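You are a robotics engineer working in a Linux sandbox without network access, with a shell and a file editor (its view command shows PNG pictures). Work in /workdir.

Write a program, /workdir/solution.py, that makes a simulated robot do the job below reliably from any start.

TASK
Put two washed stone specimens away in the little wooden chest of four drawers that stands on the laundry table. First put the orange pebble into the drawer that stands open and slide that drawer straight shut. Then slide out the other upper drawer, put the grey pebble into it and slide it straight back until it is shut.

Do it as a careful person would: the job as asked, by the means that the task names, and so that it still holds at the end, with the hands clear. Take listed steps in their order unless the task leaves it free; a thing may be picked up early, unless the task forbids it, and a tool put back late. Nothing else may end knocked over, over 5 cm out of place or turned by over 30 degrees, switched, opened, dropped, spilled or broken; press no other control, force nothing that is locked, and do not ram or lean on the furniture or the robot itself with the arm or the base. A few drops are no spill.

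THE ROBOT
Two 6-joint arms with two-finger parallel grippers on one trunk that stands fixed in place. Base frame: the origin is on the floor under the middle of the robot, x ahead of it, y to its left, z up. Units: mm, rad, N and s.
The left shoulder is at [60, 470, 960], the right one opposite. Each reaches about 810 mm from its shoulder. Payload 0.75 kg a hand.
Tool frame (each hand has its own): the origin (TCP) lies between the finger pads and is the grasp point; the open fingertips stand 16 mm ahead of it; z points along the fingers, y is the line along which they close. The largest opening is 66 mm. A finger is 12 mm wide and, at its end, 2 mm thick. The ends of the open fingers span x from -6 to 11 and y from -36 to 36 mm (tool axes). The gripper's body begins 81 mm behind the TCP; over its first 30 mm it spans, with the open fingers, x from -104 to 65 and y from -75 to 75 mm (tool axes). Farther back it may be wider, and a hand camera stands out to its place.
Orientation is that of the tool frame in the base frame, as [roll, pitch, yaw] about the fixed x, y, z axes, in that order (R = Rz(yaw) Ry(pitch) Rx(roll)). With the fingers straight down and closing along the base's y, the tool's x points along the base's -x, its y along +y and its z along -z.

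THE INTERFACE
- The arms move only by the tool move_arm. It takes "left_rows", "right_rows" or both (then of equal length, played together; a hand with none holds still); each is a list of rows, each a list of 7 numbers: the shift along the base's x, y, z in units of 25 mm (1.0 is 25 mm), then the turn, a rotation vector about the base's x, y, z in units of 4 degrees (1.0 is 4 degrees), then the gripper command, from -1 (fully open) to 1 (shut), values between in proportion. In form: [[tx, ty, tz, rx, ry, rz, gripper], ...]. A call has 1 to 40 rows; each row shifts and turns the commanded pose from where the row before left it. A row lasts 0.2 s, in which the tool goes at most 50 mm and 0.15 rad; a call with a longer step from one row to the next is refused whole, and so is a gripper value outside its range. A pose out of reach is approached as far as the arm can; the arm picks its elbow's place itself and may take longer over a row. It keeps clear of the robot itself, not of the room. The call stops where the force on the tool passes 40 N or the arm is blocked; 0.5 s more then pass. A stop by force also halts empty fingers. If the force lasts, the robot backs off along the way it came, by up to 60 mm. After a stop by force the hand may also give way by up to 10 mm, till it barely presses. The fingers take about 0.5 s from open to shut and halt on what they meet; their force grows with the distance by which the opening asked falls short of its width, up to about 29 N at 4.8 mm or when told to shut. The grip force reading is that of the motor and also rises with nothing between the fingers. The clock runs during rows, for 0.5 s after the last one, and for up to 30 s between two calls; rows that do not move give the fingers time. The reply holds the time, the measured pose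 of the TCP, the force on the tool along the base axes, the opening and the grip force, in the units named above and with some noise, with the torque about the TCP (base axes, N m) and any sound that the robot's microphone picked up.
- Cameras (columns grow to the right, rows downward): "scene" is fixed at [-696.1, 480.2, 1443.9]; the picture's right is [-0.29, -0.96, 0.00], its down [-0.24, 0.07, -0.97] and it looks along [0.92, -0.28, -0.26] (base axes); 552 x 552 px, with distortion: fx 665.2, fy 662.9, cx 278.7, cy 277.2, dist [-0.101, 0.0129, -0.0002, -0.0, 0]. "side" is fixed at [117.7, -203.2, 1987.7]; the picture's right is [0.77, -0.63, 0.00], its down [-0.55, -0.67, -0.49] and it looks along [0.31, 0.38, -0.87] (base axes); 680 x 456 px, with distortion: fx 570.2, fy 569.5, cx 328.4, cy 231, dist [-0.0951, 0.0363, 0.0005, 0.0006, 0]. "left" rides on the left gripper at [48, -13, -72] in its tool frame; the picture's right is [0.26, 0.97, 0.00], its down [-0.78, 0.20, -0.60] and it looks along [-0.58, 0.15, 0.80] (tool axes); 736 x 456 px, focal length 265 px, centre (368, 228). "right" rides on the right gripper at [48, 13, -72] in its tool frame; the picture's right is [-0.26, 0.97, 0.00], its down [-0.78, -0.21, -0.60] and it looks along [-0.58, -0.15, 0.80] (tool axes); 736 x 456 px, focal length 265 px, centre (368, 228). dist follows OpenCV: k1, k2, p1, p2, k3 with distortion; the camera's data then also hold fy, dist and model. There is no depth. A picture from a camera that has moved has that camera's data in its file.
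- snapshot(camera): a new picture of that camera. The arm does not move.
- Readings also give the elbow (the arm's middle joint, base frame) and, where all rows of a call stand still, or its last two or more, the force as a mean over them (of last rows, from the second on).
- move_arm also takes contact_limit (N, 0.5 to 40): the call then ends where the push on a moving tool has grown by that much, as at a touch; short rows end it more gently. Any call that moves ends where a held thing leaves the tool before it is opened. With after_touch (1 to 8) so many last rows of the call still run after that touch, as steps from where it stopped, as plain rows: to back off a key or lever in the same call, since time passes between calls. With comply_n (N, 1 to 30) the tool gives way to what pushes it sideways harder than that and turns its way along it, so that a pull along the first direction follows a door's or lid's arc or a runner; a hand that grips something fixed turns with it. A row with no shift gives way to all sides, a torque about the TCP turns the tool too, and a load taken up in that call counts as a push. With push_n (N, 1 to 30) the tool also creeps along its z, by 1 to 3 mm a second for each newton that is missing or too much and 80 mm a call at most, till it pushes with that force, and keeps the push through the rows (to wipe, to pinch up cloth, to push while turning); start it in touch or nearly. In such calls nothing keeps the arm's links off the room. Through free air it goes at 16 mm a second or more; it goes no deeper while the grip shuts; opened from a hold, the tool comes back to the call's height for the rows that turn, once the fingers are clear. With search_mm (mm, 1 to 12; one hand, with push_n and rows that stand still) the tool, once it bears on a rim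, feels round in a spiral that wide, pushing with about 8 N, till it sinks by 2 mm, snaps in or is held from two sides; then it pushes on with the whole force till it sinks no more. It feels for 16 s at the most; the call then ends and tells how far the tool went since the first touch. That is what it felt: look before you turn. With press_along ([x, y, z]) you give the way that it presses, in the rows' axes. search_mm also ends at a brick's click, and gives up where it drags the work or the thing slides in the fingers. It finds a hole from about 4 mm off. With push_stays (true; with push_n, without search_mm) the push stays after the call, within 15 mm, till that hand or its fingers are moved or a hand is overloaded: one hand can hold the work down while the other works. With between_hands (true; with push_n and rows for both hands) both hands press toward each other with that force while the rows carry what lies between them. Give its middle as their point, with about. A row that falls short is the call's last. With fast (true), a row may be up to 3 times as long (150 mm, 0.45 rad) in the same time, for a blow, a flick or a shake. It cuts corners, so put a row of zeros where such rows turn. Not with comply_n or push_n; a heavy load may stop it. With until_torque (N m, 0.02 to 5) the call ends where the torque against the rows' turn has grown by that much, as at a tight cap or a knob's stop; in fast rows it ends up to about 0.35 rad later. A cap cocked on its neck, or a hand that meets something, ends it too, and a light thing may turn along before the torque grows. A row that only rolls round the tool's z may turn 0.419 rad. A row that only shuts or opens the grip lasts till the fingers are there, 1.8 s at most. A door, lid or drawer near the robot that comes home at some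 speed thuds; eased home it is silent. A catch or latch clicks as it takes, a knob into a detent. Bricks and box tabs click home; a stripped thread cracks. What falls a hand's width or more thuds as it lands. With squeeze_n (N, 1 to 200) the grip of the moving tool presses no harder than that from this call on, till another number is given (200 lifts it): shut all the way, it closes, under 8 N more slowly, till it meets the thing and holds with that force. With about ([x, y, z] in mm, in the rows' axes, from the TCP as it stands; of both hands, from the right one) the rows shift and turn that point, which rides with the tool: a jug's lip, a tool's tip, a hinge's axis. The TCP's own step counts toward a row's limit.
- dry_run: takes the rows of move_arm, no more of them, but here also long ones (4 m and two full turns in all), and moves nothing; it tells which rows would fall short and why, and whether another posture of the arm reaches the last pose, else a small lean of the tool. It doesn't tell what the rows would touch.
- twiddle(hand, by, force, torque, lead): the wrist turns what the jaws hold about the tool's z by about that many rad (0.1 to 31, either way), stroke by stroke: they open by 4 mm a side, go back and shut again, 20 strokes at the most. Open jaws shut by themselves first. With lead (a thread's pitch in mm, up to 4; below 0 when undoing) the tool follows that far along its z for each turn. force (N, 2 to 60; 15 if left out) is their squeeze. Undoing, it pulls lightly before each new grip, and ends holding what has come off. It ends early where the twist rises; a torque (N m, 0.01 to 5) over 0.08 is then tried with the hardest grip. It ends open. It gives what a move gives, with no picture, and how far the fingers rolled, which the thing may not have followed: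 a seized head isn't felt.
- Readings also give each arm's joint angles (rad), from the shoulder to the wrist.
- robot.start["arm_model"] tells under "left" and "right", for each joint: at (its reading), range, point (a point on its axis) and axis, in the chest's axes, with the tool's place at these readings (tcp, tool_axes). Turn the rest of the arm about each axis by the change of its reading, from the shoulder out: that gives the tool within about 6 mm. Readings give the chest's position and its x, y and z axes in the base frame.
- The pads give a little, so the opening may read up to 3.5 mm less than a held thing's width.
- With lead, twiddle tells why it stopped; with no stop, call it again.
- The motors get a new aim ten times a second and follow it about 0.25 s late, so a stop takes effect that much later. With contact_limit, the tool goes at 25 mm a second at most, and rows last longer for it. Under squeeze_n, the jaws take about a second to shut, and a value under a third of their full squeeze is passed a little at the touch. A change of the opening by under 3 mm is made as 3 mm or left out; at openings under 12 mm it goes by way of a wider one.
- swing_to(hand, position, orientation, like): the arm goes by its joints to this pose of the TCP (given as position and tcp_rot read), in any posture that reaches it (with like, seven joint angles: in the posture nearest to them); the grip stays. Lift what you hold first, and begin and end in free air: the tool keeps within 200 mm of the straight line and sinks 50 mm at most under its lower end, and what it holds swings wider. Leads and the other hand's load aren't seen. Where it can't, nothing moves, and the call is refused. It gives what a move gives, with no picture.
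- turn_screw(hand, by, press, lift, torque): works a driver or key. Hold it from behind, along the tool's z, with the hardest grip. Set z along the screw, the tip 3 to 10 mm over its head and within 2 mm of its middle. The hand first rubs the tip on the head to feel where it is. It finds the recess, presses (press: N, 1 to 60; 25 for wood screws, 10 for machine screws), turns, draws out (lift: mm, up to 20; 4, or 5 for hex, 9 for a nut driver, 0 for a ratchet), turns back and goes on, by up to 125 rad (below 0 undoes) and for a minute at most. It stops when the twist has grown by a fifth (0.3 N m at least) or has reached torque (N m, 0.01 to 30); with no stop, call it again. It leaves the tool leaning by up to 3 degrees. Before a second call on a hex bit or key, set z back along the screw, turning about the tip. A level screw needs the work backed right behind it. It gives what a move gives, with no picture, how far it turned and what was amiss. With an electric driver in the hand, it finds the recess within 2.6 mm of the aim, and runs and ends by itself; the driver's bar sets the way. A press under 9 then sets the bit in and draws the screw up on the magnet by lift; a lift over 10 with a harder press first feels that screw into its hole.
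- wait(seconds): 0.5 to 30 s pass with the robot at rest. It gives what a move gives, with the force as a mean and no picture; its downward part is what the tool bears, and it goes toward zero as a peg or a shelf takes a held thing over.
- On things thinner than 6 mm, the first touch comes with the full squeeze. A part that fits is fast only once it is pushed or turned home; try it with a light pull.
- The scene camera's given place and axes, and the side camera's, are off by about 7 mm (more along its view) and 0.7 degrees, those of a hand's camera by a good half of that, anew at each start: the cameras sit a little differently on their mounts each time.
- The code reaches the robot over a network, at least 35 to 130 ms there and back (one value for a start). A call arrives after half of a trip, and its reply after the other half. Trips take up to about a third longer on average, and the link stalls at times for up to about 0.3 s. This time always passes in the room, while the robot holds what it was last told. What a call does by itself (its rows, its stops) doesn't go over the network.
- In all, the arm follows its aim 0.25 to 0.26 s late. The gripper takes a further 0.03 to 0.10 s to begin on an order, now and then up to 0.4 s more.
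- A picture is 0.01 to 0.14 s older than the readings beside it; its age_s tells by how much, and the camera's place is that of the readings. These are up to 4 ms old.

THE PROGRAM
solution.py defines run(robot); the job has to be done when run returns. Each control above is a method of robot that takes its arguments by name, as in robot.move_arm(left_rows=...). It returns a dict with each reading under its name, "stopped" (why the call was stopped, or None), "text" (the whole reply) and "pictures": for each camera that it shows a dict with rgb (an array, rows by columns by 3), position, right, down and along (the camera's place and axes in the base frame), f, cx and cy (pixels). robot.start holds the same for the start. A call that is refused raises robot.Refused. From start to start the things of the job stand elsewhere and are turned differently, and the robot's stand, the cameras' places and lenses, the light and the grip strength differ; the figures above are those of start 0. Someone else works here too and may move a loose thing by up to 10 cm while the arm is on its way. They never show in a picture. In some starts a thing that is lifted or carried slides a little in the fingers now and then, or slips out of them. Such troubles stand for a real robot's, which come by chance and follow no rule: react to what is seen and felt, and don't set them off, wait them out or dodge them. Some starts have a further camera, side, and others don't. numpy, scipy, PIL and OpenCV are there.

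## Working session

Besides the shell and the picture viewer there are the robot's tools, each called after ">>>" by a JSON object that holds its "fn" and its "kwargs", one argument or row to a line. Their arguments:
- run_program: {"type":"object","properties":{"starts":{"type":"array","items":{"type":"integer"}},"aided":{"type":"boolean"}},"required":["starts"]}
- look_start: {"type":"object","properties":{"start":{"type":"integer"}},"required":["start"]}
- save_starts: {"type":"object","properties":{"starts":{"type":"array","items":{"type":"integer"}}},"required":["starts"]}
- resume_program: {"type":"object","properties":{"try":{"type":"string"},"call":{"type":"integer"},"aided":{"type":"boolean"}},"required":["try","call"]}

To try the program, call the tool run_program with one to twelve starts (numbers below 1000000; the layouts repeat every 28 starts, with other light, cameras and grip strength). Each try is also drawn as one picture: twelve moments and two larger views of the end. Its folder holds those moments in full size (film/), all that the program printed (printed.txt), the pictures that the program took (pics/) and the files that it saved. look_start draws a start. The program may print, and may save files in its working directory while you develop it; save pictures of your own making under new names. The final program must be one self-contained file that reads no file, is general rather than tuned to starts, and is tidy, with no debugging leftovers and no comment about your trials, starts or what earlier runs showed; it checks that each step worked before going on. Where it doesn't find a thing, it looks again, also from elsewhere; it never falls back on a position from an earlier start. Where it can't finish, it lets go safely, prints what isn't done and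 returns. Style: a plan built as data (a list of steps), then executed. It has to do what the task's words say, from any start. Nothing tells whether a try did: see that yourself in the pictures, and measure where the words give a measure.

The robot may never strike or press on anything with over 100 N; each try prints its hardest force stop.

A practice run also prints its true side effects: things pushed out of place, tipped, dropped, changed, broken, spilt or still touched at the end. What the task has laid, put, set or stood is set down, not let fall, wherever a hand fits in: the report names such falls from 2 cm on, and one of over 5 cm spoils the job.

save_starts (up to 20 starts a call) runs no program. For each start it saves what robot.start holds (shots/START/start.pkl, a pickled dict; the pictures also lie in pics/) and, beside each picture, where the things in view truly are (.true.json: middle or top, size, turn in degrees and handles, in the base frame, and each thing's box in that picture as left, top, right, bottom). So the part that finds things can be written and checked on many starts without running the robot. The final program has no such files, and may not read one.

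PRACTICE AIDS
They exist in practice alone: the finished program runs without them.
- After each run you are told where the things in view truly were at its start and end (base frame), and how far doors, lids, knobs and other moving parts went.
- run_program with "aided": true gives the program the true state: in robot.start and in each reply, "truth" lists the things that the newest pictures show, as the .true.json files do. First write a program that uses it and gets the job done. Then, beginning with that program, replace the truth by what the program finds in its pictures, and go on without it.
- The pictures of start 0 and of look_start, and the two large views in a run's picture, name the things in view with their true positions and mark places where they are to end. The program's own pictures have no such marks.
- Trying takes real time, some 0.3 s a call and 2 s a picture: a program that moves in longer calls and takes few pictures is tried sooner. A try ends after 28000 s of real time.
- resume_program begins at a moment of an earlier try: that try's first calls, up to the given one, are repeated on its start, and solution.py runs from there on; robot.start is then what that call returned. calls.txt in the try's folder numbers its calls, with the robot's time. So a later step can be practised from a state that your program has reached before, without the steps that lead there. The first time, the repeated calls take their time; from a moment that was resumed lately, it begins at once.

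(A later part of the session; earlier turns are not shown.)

```bash
cd /workdir && wc -l src/*.py && cat src/90_job.py
```

```text
   88 src/10_geometry.py
  107 src/20_model.py
  219 src/30_pictures.py
  158 src/40_estimate.py
  150 src/50_finding.py
   57 src/60_room.py
  163 src/70_arm.py
  171 src/80_planning.py
  406 src/90_job.py
 1519 total
# -------------------------------------------------------------------------------------- the job

SURVEY = ((0.6, 0.9, 320), (0.85, 0.5, 250), (0.45, 0.7, 260))
CHEST_SEARCH = [(600, y) for y in (100, -150, 350)]
PEBBLE_SEARCH = [(x, y) for y in (100, -100, 300, -280) for x in (330, 520)]
ONE_DRAWER_OPEN = [(0, DRAWER_TRAVEL), (DRAWER_TRAVEL, 0), (0, 35), (35, 0)]
SCOUTING_LIMIT = 400.0
DRAWER_TOLERANCE, OVERTRAVEL, DRAG_LIMIT = 2.0, 3.0, 35.0
PUSHING_DIP, PULLING_DIP = np.radians([6, 14])
LIGHT_LEAN, LEAN_STEP, HEAVY_LEAN = 16.0, 9.0, 45.0
EASY_FALL, FALL_LIMIT = 45.0, 54.0


class Job:
    """The steps of the job. Each checks its result and raises Trouble if it failed; it may then be repeated."""

    def __init__(self, robot):
        self.robot, self.estimate = robot, Estimate()
        self.arms = [Arm(robot, hand, self.estimate) for hand in SIDES]
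        self.scout = self.arms[0]
        self.hints = {ORANGE: [], GREY: []}
        self.lifted, self.drawers, self.home, self.lean = set(), {}, None, LIGHT_LEAN
        for arm in self.arms:
            self.note(arm.view(robot.start["pictures"][arm.hand]))

    # Moving about

    def other(self, arm):
        return self.arms[1 - self.arms.index(arm)]

    def travel(self, arm, pose):
        end, lead_in = arm.joints(pose), []
        if arm.parked:
            turned_in = np.r_[max(arm.q[0], REST_WAIST), arm.q[1] - 0.1, arm.q[2:]]
            lead_in = [turned_in, rest_posture(max(end[0], REST_WAIST))]
            arm.parked = False
        arm.sweep(*lead_in, *plan_route(arm, self.other(arm), (lead_in or [arm.q])[-1], end))
        if np.abs(arm.q - end).max() > 0.05:
            arm.align()
            arm.sweep(*plan_route(arm, self.other(arm), arm.q, end))

    def park(self, arm):
        if not arm.parked:
            if arm.load is None:
                arm.set_opening(FULL_OPENING)
            drawn_in = rest_posture(max(arm.q[0], REST_WAIST))
            arm.sweep(*plan_route(arm, self.other(arm), arm.q, drawn_in), rest_posture(REST_WAIST))
            arm.parked = True

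    def engage(self, arm):
        """Have the other arm make way for this one, whose errors are then measured on the chest."""
        self.park(self.other(arm))
        if not arm.calibrated:
            views = self.survey(arm, self.estimate.chest.p)
            arm.calibrated = self.estimate.absorb(views) or self.lock_chest(views, [self.estimate.openings])
        if not arm.calibrated:
            self.find_chest(arm, [self.estimate.openings])

    # Looking

    def note(self, view):
        for pebble, hints in self.hints.items():
            hints += sightings(view, self.estimate.camera(view), pebble, self.estimate.table)[:3]
        return view

    def look(self, arm):
        return self.note(arm.view())

    def look_from(self, arm, target, tilt, heading, distance, roll=0.0):
        pose = viewpoint(arm, self.other(arm), target, tilt, heading, distance, roll)
        if pose is None:
            return None
        self.travel(arm, pose)
        return self.look(arm)

    def look_down_on(self, arm, place, distance, roll=0.0):
        return self.look_from(arm, place, 0.15, arm.bearing(place), distance, roll)

    def fixed_views(self):
        return [self.note(View(self.robot.snapshot(camera=name)["pictures"][name]))
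                for name in self.robot.start["pictures"] if name not in SIDES]

    def survey(self, arm, place):
        """Pictures from three sides of a chest that stands about there."""
        target = np.r_[place[:2], self.estimate.table + 80]
        views = [self.look_from(arm, target, tilt, share * arm.bearing(target), distance)
                 for tilt, share, distance in SURVEY]
        return [view for view in views if view]

    def lock_chest(self, views, states):
        """Match the chest afresh, wherever the pictures show it."""
        rivals = [self.estimate.supposing((*place, yaw), state)
                  for place, yaw, state in product(chest_guesses(views, self.estimate, 2), CHEST_YAWS, states)]
        return len(views) > 1 and bool(rivals) and self.estimate.absorb(views, rivals)

    def find_chest(self, arm, states):
        for place in chest_guesses(self.fixed_views(), self.estimate) + CHEST_SEARCH:
            self.estimate.put_chest(*place, 0)
            if self.lock_chest(self.survey(arm, place), states):
                arm.calibrated = True
                return
        raise Trouble("the chest was not found")

    def check_chest(self, arm):
        """Bring the chest's place up to date from where the hand is; if it is not there, seek it."""
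        if not self.estimate.absorb([self.look(arm)]):
            self.estimate.loosen_chest(6)
            if not self.estimate.absorb(self.survey(arm, self.estimate.chest.p)):
                self.find_chest(arm, [self.estimate.openings, (0, 0)] + ONE_DRAWER_OPEN)
            raise Trouble("the chest was not seen where it was expected")

    def forget(self, pebble, place):
        self.hints[pebble] = [hint for hint in self.hints[pebble]
                              if np.linalg.norm(hint.stone.centre - place) > 50]

    def leads(self, pebble, count):
        """Places where the pictures so far suggest that a pebble lies, the likeliest first."""
        for _ in range(count):
            hints = [hint for hint in self.hints[pebble] if hint.score > 0.2]
            if hints:
                yield max(hints, key=lambda hint: hint.score).stone.centre

    def places_to_search(self, pebble):
        yield from self.leads(pebble, 2)
        self.fixed_views()
        yield from self.leads(pebble, 3)
        for x, y in PEBBLE_SEARCH:
            yield np.array([x, y, self.estimate.table])
            yield from self.leads(pebble, 1)

    def spot(self, view, pebble, least_score):
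        """The pebble on the table, if a hand's picture shows all of it from near by."""
        camera = self.estimate.camera(view)
        return next((sighting for sighting in sightings(view, camera, pebble, self.estimate.table)
                     if sighting.score > least_score and sighting.whole
                     and np.linalg.norm(sighting.stone.centre - camera.p) < 380), None)

    def find_pebble(self, pebble):
        """Look where the pebble seems to be, then all over the table."""
        self.engage(self.scout)
        self.scout.set_opening(FULL_OPENING)
        for place in self.places_to_search(pebble):
            self.forget(pebble, place)
            view = self.look_down_on(self.scout, np.minimum(place, [np.inf, SCOUTING_LIMIT, np.inf]), 210)
            sighting = view and self.spot(view, pebble, 0.32)
            if sighting:
                return sighting
            self.forget(pebble, place)
        raise Trouble(f"the {pebble.name} was not found")

    def lies_in(self, arm, pebble, drawer):
        arm.set_opening(FULL_OPENING)
        floor = self.estimate.chest.outer([-22, DRAWER_Y[drawer], DRAWER_FLOOR + 15])
        for roll in (0, 2.4 * SIDES[arm.hand]):
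            view = self.look_down_on(arm, floor, 170, roll)
            if view:
                self.estimate.absorb([view])
        return True

    # Handling the pebbles

    def holder(self):
        return next((arm for arm in self.arms if arm.load), None)

    def grasp_for(self, arm, pebble, stone):
        grasp = plan_grasp(arm, stone, self.estimate)
        if grasp is None:
            raise Trouble(f"the {arm.hand} hand cannot get at the {pebble.name}")
        return grasp

    def close_in(self, arm, pebble, sighting):
        """Bring the hand over a pebble, looking at it anew on the way; gives the pebble and the grasp."""
        arm.set_opening(PEBBLE_OPENING)
        for distance in (80, 45):
            grasp = self.grasp_for(arm, pebble, sighting.stone)
            self.travel(arm, backed(grasp, distance))
            self.forget(pebble, sighting.stone.centre)
            nearer = self.spot(self.look(arm), pebble, 0.1)
            if nearer is None or np.linalg.norm(nearer.stone.centre - sighting.stone.centre) > 20:
                raise Trouble(f"the {pebble.name} is no longer where it was seen")
            if nearer.score > min(0.35, 0.7 * sighting.score):
                sighting = nearer
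        return sighting.stone, holding(pebble_hold(pebble.height), sighting.stone.centre, grasp.R)

    def pick(self, pebble, sighting, takers):
        """Take a pebble up, with one of these arms if they get at it; gives the arm that holds it."""
        arm = next((arm for arm in takers + self.arms if plan_grasp(arm, sighting.stone, self.estimate)), takers[0])
        self.engage(arm)
        stone, grasp = self.close_in(arm, pebble, sighting)
        self.hints[pebble] = [sighting]
        self.lifted.add(pebble)
        try:
            arm.glide(backed(grasp, 25), backed(grasp, 3), step=6)
            arm.settle(grasp)
            arm.open_to(0)
            if arm.opening < LEAST_PEBBLE_WIDTH:
                arm.open_to(PEBBLE_OPENING)
                raise Trouble(f"the fingers missed the {pebble.name}")
            arm.load, arm.taken_at = stone.inside(grasp), grasp
        finally:
            arm.back_out(way_up(grasp))
        if arm.load is None:
            raise Trouble(f"the {pebble.name} slipped out")
        return arm

    def let_go(self, arm, play):
        arm.load = None
        arm.open_to(arm.opening + play)

    def set_down(self, arm, pose):
        self.travel(arm, way_up(pose)[-1])
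        try:
            arm.glide(*way_up(pose)[-2::-1], step=5)
            self.let_go(arm, 20)
        finally:
            arm.back_out(way_up(pose))

    def move_aside(self, arm, pebble, takers):
        """Lay a held pebble on a bare part of the table, well off the chest, where these arms get at it."""
        middle = np.array([360, 50, self.estimate.table])
        view = self.look_down_on(arm, middle, 300)
        if view is None:
            raise Trouble("the table cannot be looked at")
        places = middle + corners(range(-90, 91, 30), range(-180, 181, 30), [0])
        roughness = [clutter(view, self.estimate.camera(view), place, 45) for place in places]
        for place in places[np.argsort(roughness)[:np.isfinite(roughness).sum() // 2]]:
            pose = plan_laying(arm, place)
            if pose and any(plan_grasp(taker, arm.load.inside(pose.inverse()), self.estimate) for taker in takers):
                self.hints[pebble] = [Sighting(arm.load.inside(pose.inverse()), 1.0, True)]
                return self.set_down(arm, pose)
        raise Trouble(f"there is no bare place for the {pebble.name}")

    def way_into(self, arm, drawer):
        self.check_chest(arm)
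        fall, way = plan_descent(arm, arm.load, drawer)
        if fall > FALL_LIMIT:
            self.set_down(arm, arm.taken_at)
            raise Trouble("the hand does not get far enough into the drawer")
        return way

    def lower_into(self, arm, drawer):
        front = self.estimate.chest.outer([-30, DRAWER_Y[drawer] / 2, 100])
        lookout = viewpoint(arm, self.other(arm), front, 0.6, 0.6 * arm.bearing(front), 230)
        if lookout:
            self.travel(arm, lookout)
        self.travel(arm, self.way_into(arm, drawer)[0])
        way = self.way_into(arm, drawer)
        arm.settle(way[0])
        try:
            arm.follow([arm.joints(pose) for pose in way[1::2] + way[-1:]], free=False)
            if arm.pose.p[2] - way[-1].p[2] < 12:
                self.let_go(arm, RELEASE_PLAY)
        finally:
            arm.back_out(way[::-2] + way[:1])
        if arm.load:
            self.set_down(arm, arm.taken_at)
            raise Trouble("the hand was held up on its way into the drawer")

    # Handling the drawers

    def knob_grip(self, drawer, dip):
        """An arm that reaches a drawer's knob, and its tool axes."""
        for arm in self.arms:
            axes = plan_knob(arm, drawer, dip)
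            if axes is not None:
                return arm, axes
        raise Trouble("no hand reaches the knob")

    def track_drawer(self, arm, drawer, knob):
        """Find from a picture how much of the knob's way the drawer has gone, and how much the chest."""
        bounds = self.estimate.openings[drawer], knob_middle(drawer, 0)[0] - self.estimate.chest.inner(knob)[0]
        openings = np.unique(np.clip(np.arange(min(bounds) - 4, max(bounds) + 6, 4), 0, DRAWER_TRAVEL))
        if not self.estimate.absorb([self.look(arm)], [self.estimate.slid(drawer, o, knob) for o in openings]):
            raise Trouble("the chest was lost from sight")

    @contextmanager
    def knob_held(self, arm, axes, drawer):
        def at_knob(distance):
            return knob_pose(self.estimate.chest, drawer, self.estimate.openings[drawer] + distance, axes)

        self.engage(arm)
        arm.set_opening(KNOB_OPENING)
        self.travel(arm, at_knob(50).shifted(10 * UP))
        self.check_chest(arm)
        arm.glide(at_knob(25))
        self.track_drawer(arm, drawer, at_knob(0).outer(KNOB_HOLD))
        try:
            arm.glide(at_knob(0), step=5)
            arm.settle(at_knob(0))
            arm.open_to(0)
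            yield
        finally:
            relaxed, outward = arm.pose.shifted((at_knob(0).p - arm.pose.p) * UP), -self.estimate.chest.R[:, 0]
            arm.glide(relaxed, free=False)
            arm.open_to(KNOB_OPENING)
            arm.back_out([relaxed, relaxed.shifted(25 * outward), relaxed.shifted(45 * outward + 8 * UP)])
            self.track_drawer(arm, drawer, relaxed.outer(KNOB_HOLD))

    def slide(self, drawer, goal, dip):
        """Move a drawer by its knob to an opening, bearing down the harder the more the chest gives way."""
        def beside_knob():
            return self.estimate.chest.outer(DRAWER_Y[drawer] * Y_AXIS)

        arm, axes = self.knob_grip(drawer, dip)
        with self.knob_held(arm, axes, drawer):
            chest, aimed, longest = self.estimate.chest, self.estimate.openings[drawer], 10
            for _ in range(12):
                if not KNOB_RADIUS < arm.opening < 3 * KNOB_RADIUS:
                    raise Trouble("the fingers do not hold the knob")
                left, stood = goal - self.estimate.openings[drawer], beside_knob()
                dragged = self.home.inner(self.estimate.chest.p)[0] * -np.sign(left)
                if abs(left) < DRAWER_TOLERANCE or dragged > DRAG_LIMIT:
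                    break
                left += np.sign(left) * OVERTRAVEL
                stride = left / np.ceil(abs(left) / longest)
                arm.glide(*(knob_pose(chest, drawer, aimed + part, axes).shifted(-self.lean * UP)
                            for part in (np.sign(stride), stride)), step=3, free=False)
                aimed += stride
                self.track_drawer(arm, drawer, arm.pose.outer(KNOB_HOLD))
                longest = 18
                if np.linalg.norm(beside_knob() - stood) > max(2.5, abs(stride) / 4):
                    self.lean, longest = min(self.lean + LEAN_STEP, HEAVY_LEAN), 9
        return abs(goal - self.estimate.openings[drawer]) < DRAWER_TOLERANCE

    # The steps

    def survey_chest(self):
        self.find_chest(self.scout, ONE_DRAWER_OPEN)
        first = int(np.argmax(self.estimate.openings))
        self.drawers, self.home = {"open": first, "other": 1 - first}, self.estimate.chest

    def stow(self, pebble, which):
        drawer = self.drawers[which]
        typical = Stone(pebble_hold(pebble.height), np.diag([pebble.width, pebble.width, pebble.height]) ** 2 / 4)
        falls = {arm: plan_descent(arm, typical, drawer)[0] for arm in self.arms}
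        placers = [arm for arm in self.arms if falls[arm] <= max(EASY_FALL, min(falls.values()))]
        arm = self.holder() or self.pick(pebble, self.find_pebble(pebble), placers)
        if arm not in placers:
            self.move_aside(arm, pebble, placers)
            arm = self.pick(pebble, self.find_pebble(pebble), placers)
        self.lower_into(arm, drawer)
        if not self.lies_in(arm, pebble, drawer):
            raise Trouble(f"the {pebble.name} is not seen in the drawer")

    def make_room(self, pebble, which):
        """Move a pebble aside if no hand would get at it with that drawer out."""
        drawer = self.drawers[which]
        if not self.holder():
            sighting = self.find_pebble(pebble)
            knob = self.estimate.chest.outer(knob_middle(drawer, DRAWER_TRAVEL + DRAG_LIMIT))
            opened = self.estimate.slid(drawer, DRAWER_TRAVEL, knob)
            if any(plan_grasp(arm, sighting.stone, opened) for arm in self.arms):
                return
            self.pick(pebble, sighting, self.arms)
        self.move_aside(self.holder(), pebble, [self.holder()])

    def shut(self, which):
        if not self.slide(self.drawers[which], 0, PUSHING_DIP):
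            raise Trouble("the drawer does not shut")

    def slide_out(self, which):
        if not self.slide(self.drawers[which], DRAWER_TRAVEL, PULLING_DIP):
            raise Trouble("the drawer does not slide out")

    def rest(self):
        for arm in self.arms:
            if arm.load:
                self.set_down(arm, arm.taken_at)
            self.park(arm)


PLAN = [
    ("find the chest and its open drawer", Job.survey_chest, ()),
    ("put the orange pebble into the open drawer", Job.stow, (ORANGE, "open")),
    ("slide that drawer shut", Job.shut, ("open",)),
    ("see that the grey pebble is out of the other drawer's way", Job.make_room, (GREY, "other")),
    ("slide out the other upper drawer", Job.slide_out, ("other",)),
    ("put the grey pebble into it", Job.stow, (GREY, "other")),
    ("slide it shut", Job.shut, ("other",)),
    ("take the hands clear", Job.rest, ()),
]
ATTEMPTS = 7


def carry_out(job, name, step, arguments):
    """Repeat a step till it works, a few times at most; tells whether it did."""
    for _ in range(ATTEMPTS):
        try:
            step(job, *arguments)
            return True
        except (Trouble, job.robot.Refused) as trouble:
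            print(f"{name}: {trouble}")
            for arm in job.arms:
                arm.command = None
    return False


def run(robot):
    job = Job(robot)
    for index, entry in enumerate(PLAN):
        if not carry_out(job, *entry):
            undone = PLAN[index:-1] if carry_out(job, *PLAN[-1]) else PLAN[index:]
            if undone:
                print("Not done: " + "; ".join(name for name, _, _ in undone))
                return
    print("Done: both pebbles are in their drawers, and the drawers are shut.")
```

```bash
cd /workdir && cat src/70_arm.py src/80_planning.py
```

```text
# -------------------------------------------------------------------------------------- the arms

LEAST_PEBBLE_WIDTH = 12.0


def friction_band(hand, q):
    """By how much a command must lead the joints to turn them down (first row) or up."""
    tool, _, points = forward(hand, q)
    lever = np.linalg.norm((tool.p - 100 * tool.R[:, 2] - points[1])[:2])
    return np.array([[-5, 5 - 0.09 * lever, -18, -3, -7, -4], [2, 1, 1, 4, 5, 4]]) / 1000


class Arm:
    """Moves one arm by its true pose, making up for the sag and friction of its joints."""

    def __init__(self, robot, hand, estimate):
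        self.robot, self.hand, self.estimate = robot, hand, estimate
        self.read(robot.start)
        self.command, self.goal, self.grip = None, self.q, -1.0
        self.rising = np.zeros(6, int)
        self.learned = np.zeros((2, 6))
        self.low = JOINT_LOW.copy()
        self.load = self.taken_at = None
        self.parked, self.calibrated = True, False
        self.nominal_mount = self.reading.inverse() @ View(robot.start["pictures"][hand]).camera
        self.mount_match = 0.0
        self.estimate.mounts[hand] = self.nominal_mount

    def read(self, reply):
        turn = Rotation.from_euler("xyz", reply[f"{self.hand}_tcp_rot"]).as_matrix()
        self.reading = Pose(np.array(reply[f"{self.hand}_position"], float), turn)
        self.q = inverse(self.hand, self.reading)
        self.posture = list(reply[f"{self.hand}_joint angles"])
        self.opening = reply[f"{self.hand}_grip_width"]

    @property
    def pose(self):
        return self.estimate.tool(self.hand, self.q)

    def points(self):
        hand = hand_points(self.hand, self.opening)
        return np.r_[hand, self.load.points()] if self.load else hand

    def joints(self, pose):
        return self.estimate.joints(self.hand, pose)

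    def reaches(self, *poses, stretch=0.0):
        """Whether the arm gets to these poses, with the elbow by so much straighter than it likes."""
        low = self.low - stretch * np.eye(6)[2]
        return all((between(self.joints(pose), low, JOINT_HIGH) < -0.05).all() for pose in poses)

    def bearing(self, point):
        x, y, _ = point - shoulder(self.hand)
        return np.arctan2(y, x)

    def view(self, picture=None):
        """A picture of the hand's camera; the fingers and their load are marked as hiding the rest."""
        view = View(picture or self.robot.snapshot(camera=self.hand)["pictures"][self.hand])
        view.hand, view.q = self.hand, inverse(self.hand, view.camera @ self.nominal_mount.inverse())
        if self.mount_match < 0.9 and self.opening > FULL_OPENING - 1:
            mount, match = fit_mount(view, self.opening, self.nominal_mount)
            if match > max(self.mount_match, 0.6):
                self.estimate.mounts[self.hand], self.mount_match = mount, match
        mount = self.estimate.mounts[self.hand]
        for side in (1, -1):
            view.hide(mount.inner(finger_wedge(side, self.opening, 56)))
            view.hide(mount.inner(finger_root(side, self.opening)))
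        if self.load:
            view.hide(mount.inner(self.load.points()), grow=15)
        return view

    def align(self):
        """Give the robot an absolute aim, so that it is known what the rows add up from."""
        self.command = forward(self.hand, self.q + friction_band(self.hand, self.q).mean(0))[0]
        orientation = Rotation.from_matrix(self.command.R).as_euler("xyz").tolist()
        self.read(self.robot.swing_to(hand=self.hand, position=self.command.p.tolist(),
                                      orientation=orientation, like=self.posture))

    def send(self, poses):
        """Play commanded poses as rows."""
        rows = []
        for target in poses:
            for pose in line(self.command, target, 45, 0.14):
                change = self.command.change_to(pose)
                rows.append([*(change[:3] / 25).tolist(), *(np.degrees(change[3:]) / 4).tolist(), self.grip])
                self.command = pose
        for first in range(0, len(rows), 40):
            reply = self.robot.move_arm(**{f"{self.hand}_rows": rows[first:first + 40]})
            self.read(reply)
            dropped = self.load is not None and self.opening < LEAST_PEBBLE_WIDTH
            if reply["stopped"] or dropped:
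                self.command, self.goal = self.reading, self.q
                if dropped:
                    self.load = None
                elif self.q[2] < self.low[2] + 0.2:
                    self.low[2] += 0.08  # near full stretch, the joints' friction reads as a great force
                raise Trouble(f"the {self.hand} hand lost its load" if dropped else reply["stopped"])

    def led(self, q, rising):
        return q + (friction_band(self.hand, q) + self.learned)[rising, range(6)]

    def follow(self, path, free=True):
        """Go through these joint readings, one a row; in free air, learn how the joints trail."""
        if self.command is None:
            self.align()
        aims, standing, turned = [], self.q if free else self.goal, np.zeros(6)
        for q in path:
            rising = np.where(np.abs(q - standing) > 0.0015, q > standing, self.rising).astype(int)
            if not aims and (rising != self.rising).any():
                aims.append(self.led(standing, rising))
            moved = np.where((q > standing) == rising, q, standing)
            turned = np.where(rising == self.rising, turned, 0) + np.abs(moved - standing)
            standing, self.rising = moved, rising
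            aims.append(self.led(q, rising))
        self.goal = path[-1]
        self.send([forward(self.hand, q)[0] for q in aims + aims[-1:]])
        if free:
            miss = np.clip(self.goal - self.q, -0.015, 0.015) * (turned > 0.002)
            self.learned[self.rising, range(6)] += 0.6 * miss
            self.learned[1 - self.rising, range(6)] += 0.2 * miss

    def glide(self, *poses, step=8.0, free=True):
        """Go along straight lines through true poses; in touch with something, go on from the last aim."""
        starts = (self.estimate.tool(self.hand, self.q if free else self.goal),) + poses
        self.follow([self.joints(pose) for start, end in zip(starts, poses)
                     for pose in line(start, end, step, step / 120)], free)

    def sweep(self, *stations):
        """Go by the joints through these joint readings, starting and ending gently."""
        path = []
        for start, end in zip((self.q,) + stations, stations):
            span = np.linalg.norm(forward(self.hand, end)[0].p - forward(self.hand, start)[0].p)
            count = int(max(np.abs(end - start).max() / 0.085, span / 28)) + 2
            path += [start + (end - start) * (1 - np.cos(np.pi * (i + 1) / count)) / 2 for i in range(count)]
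        self.follow(path)

    def settle(self, pose):
        """Correct what is left of the way to a true pose in free air."""
        for _ in range(4):
            miss = self.pose.change_to(pose)
            if max(np.linalg.norm(miss[:3]), 80 * np.linalg.norm(miss[3:])) < 1:
                return
            self.glide(pose)
        if np.linalg.norm(pose.p - self.pose.p) > 8:
            raise Trouble(f"the {self.hand} hand does not get to where it is sent")

    def back_out(self, way):
        """Go along a way that leads out of a tight place, from its nearest pose on, in spite of stops."""
        for _ in range(4):
            nearest = int(np.argmin([np.linalg.norm(pose.p - self.pose.p) for pose in way]))
            with suppress(Trouble):
                return self.glide(*way[min(nearest + 1, len(way) - 1):])
        raise Trouble(f"the {self.hand} hand cannot back out")

    def set_opening(self, opening):
        """Have the fingers go to an opening during the next move."""
        self.grip = float(np.clip(1 - 2 * opening / FULL_OPENING, -1, 1))

    def open_to(self, opening):
        self.set_opening(opening)
        self.send([self.command] * 4)


# ------------------------------------------------------------------------------------- planning

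KNOB_HOLD = np.array([3.3, 0.0, 12.6])
PEBBLE_OPENING, KNOB_OPENING, RELEASE_PLAY = 58.0, 28.0, 7.0
LOW_THINGS = 30.0
REST_WAIST = 0.35


def holding(point, place, axes):
    """The pose with these axes that has a point of the tool at a place."""
    return Pose(place - axes @ point, axes)


def pebble_hold(height):
    """The point of the tool where the middle of a pebble of this height is held."""
    return np.array([1.5, 0.0, FINGERTIP - min(height / 2 - 1.5, 10)])


def backed(pose, distance):
    return pose.shifted(-distance * pose.R[:, 2])


def way_up(grasp):
    return [grasp, backed(grasp, 10).shifted(8 * UP), backed(grasp, 60).shifted(12 * UP)]


def rest_posture(waist):
    """Joint readings that have the hand drawn in and high over all that stands on the table."""
    return np.array([waist, -0.45, 1.4, 0.0, 1.95, 0.0])


def clearances(arm, other, poses):
    """For each pose, how far a hand keeps from the chest, from low things and from the other hand."""
    points = placed(poses, arm.points())
    apart = cKDTree(other.pose.outer(other.points())).query(points, distance_upper_bound=80)[0]
    return np.minimum(chest_clearance(arm.estimate, points),
                      np.minimum(points[..., 2] - arm.estimate.table - LOW_THINGS, apart - 10).min(-1))


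def plan_route(arm, other, start, end):
    """Joint readings to sweep through on the way to end: none if the way is clear, else higher ones."""
    def raised(q, height):
        pose = arm.estimate.tool(arm.hand, q)
        higher = pose.shifted(height * UP + 0.5 * height * unit((shoulder(arm.hand) - pose.p) * [1, 1, 0]))
        return arm.joints(higher) if arm.reaches(higher) else q

    def shortfall(route):
        way = np.concatenate([np.linspace(a, b, 14) for a, b in zip([start] + route, route)])
        poses = [arm.estimate.tool(arm.hand, q) for q in way]
        room, places = clearances(arm, other, poses), np.array([pose.p for pose in poses])
        wanted = np.minimum(25, np.minimum(*(room[i] - 2 + 0.1 * np.linalg.norm(places - places[i], axis=1)
                                             for i in (0, -1))))
        return max((wanted - room).max(), 0)

    routes = [[end]]
    for height in (50, 100, 170):
        routes += [[raised(start, height), end], [raised(end, height), end],
                   [raised(start, height), raised(end, height), end]]
    routes.append([raised(start, 60), rest_posture(start[0]), rest_posture(end[0]), raised(end, 60), end])
    return next((route for route in routes if not shortfall(route)), None) or min(routes, key=shortfall)


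def viewpoint(arm, other, target, tilt, heading, distance, roll=0.0):
    """A pose that looks at a target past the fingers, flatter and from farther off if need be, or None."""
    sight = unit([-0.2, -0.05 * SIDES[arm.hand], 1])
    for flatter, farther in product(np.radians(range(0, 46, 5)), (0, 50, 100)):
        axes = aim(tilt + flatter, heading, heading + np.pi / 2 + roll)
        pose = holding(arm.estimate.mounts[arm.hand].p + sight * (distance + farther), target, axes)
        if arm.reaches(pose) and clearances(arm, other, [pose])[0] > 20:
            return pose
    return None


def plan_grasp(arm, stone, scene):
    """The most upright pose that takes a lying pebble by a narrow side, clear of a scene's chest, or None."""
    points, bearing, options = hand_points(arm.hand, PEBBLE_OPENING), arm.bearing(stone.centre), []
    for tilt, swerve, twist in product(np.radians(range(0, 56, 5)), np.radians(range(-60, 61, 20)),
                                       np.radians(range(-180, 180, 15))):
        axes = aim(tilt, bearing + swerve, bearing + swerve + np.pi / 2 + twist)
        closing = axes[:, 1]
        width = stone.width(closing)
        askew = np.linalg.norm(np.cross(closing, stone.shape @ closing)) / (width / 2) ** 2
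        cost = width + 12 * tilt + 40 * abs(closing[2]) + 25 * askew + abs(swerve + twist) + 0.3 * abs(swerve)
        options.append((cost, axes))
    options.sort(key=lambda option: option[0])
    for stretch, (_, axes) in product((0, 0.16), options):
        pose = holding(pebble_hold(stone.width(UP)), stone.centre, axes)
        if arm.reaches(pose, backed(pose, 80), pose.shifted(15 * UP), stretch=stretch):
            way = placed([backed(pose, distance) for distance in (0, 25, 50, 80)], points)
            fingertips = points[:, 2] > 0
            heights = way[..., 2] - scene.table
            if (chest_clearance(scene, way).min() > 8 and heights[:, fingertips].min() > -1.5
                    and heights[:, ~fingertips].min() > 4):
                return pose
    return None


def plan_laying(arm, place):
    """The pose that lays a held pebble on a place of the table as it lay before, or None."""
    taken = arm.taken_at
    turn = rotation(UP * (arm.bearing(place) - arm.bearing(taken.p)))
    pose = Pose(np.r_[place[:2], taken.p[2]], turn @ taken.R)
    well_off = arm.estimate.chest.inner(place)[0] < -DRAWER_TRAVEL - 130
    return pose if well_off and arm.reaches(*way_up(pose)) else None


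def most_upright(arm, point, place, heading, closing):
    """The least tilted pose within reach that has a point of the tool at a place, or None."""
    low, high, found = -0.02, 1.2, None
    for _ in range(8):
        tilt = (low + high) / 2
        pose = holding(point, place, aim(tilt, heading, closing))
        if arm.reaches(pose):
            high, found = tilt, pose
        else:
            low = tilt
    return found


def descent(arm, load, drawer, heading, closing):
    """How far a held pebble falls after going down an open drawer as far as there is room, and the poses."""
    chest, openings = arm.estimate.chest, arm.estimate.openings
    hand = hand_points(arm.hand, load.width(Y_AXIS) + RELEASE_PLAY)
    points = np.r_[load.points(), hand[hand[:, 2] > -105]]
    middle = np.array([(DRAWER_FACE + DRAWER_WALL - openings[drawer]) / 2, DRAWER_Y[drawer]])
    sideways = corners(np.linspace(-2, 2, 5), np.linspace(-2, 2, 5), [0])
    centre, path, fall = np.r_[middle, CHEST_HEIGHT + 26], [], np.inf
    while fall > 2:
        centre = centre - 2 * UP
        pose = most_upright(arm, load.centre, chest.outer(centre), heading, closing)
        if pose is None:
            break
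        local = chest.inner(pose.outer(points))
        near = np.maximum(local[local[:, 2] < CHEST_HEIGHT + 7], [-np.inf, -np.inf, DRAWER_FLOOR + 7])
        room = chest_distance(sideways[:, None] + near, openings).min(1, initial=6)
        best = np.argmax(room - 0.03 * np.linalg.norm((centre + sideways)[:, :2] - middle, axis=1))
        if room[best] < 2 or local[:, 2].min() < DRAWER_FLOOR:
            break
        centre = centre + sideways[best]
        path.append(pose.shifted(chest.R @ sideways[best]))
        fall = centre[2] - load.width(pose.R[2]) / 2 - DRAWER_FLOOR
    return fall, path


def plan_descent(arm, load, drawer):
    """The least fall with which a held pebble can be let go in a drawer, and the way down to there."""
    chest, yaw = arm.estimate.chest, arm.estimate.yaw
    toward = arm.bearing(chest.outer(DRAWER_Y[drawer] * Y_AXIS)) - yaw
    return min((descent(arm, load, drawer, yaw + share * toward, yaw + np.pi / 2 + twist * share * toward)
                for share, twist in product((0.3, 0.55, 0.8), (0.3, 0.8))), key=lambda option: option[0])


def knob_pose(chest, drawer, opening, axes):
    """The tool's pose that holds a knob; axes are the tool's in the chest's frame."""
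    return chest @ holding(KNOB_HOLD, knob_middle(drawer, opening), axes)


def plan_knob(arm, drawer, dip):
    """Tool axes, in the chest's frame, that reach a knob over all of its way, or None.

    The fingers close on it from above and below. Where they dip, they pry the knob's end up,
    which keeps the light chest from tipping over toward a pull.
    """
    for swerve in np.radians([0, 10, 20, 30, 40]):
        axes = aim(np.pi / 2 - dip, swerve * SIDES[arm.hand]) @ rotation(-UP * SIDES[arm.hand] * np.pi / 2)
        ends = [knob_pose(arm.estimate.chest, drawer, opening, axes) for opening in (-12, DRAWER_TRAVEL + 50)]
        if arm.reaches(*ends, stretch=-0.1):
            return axes
    return None
```

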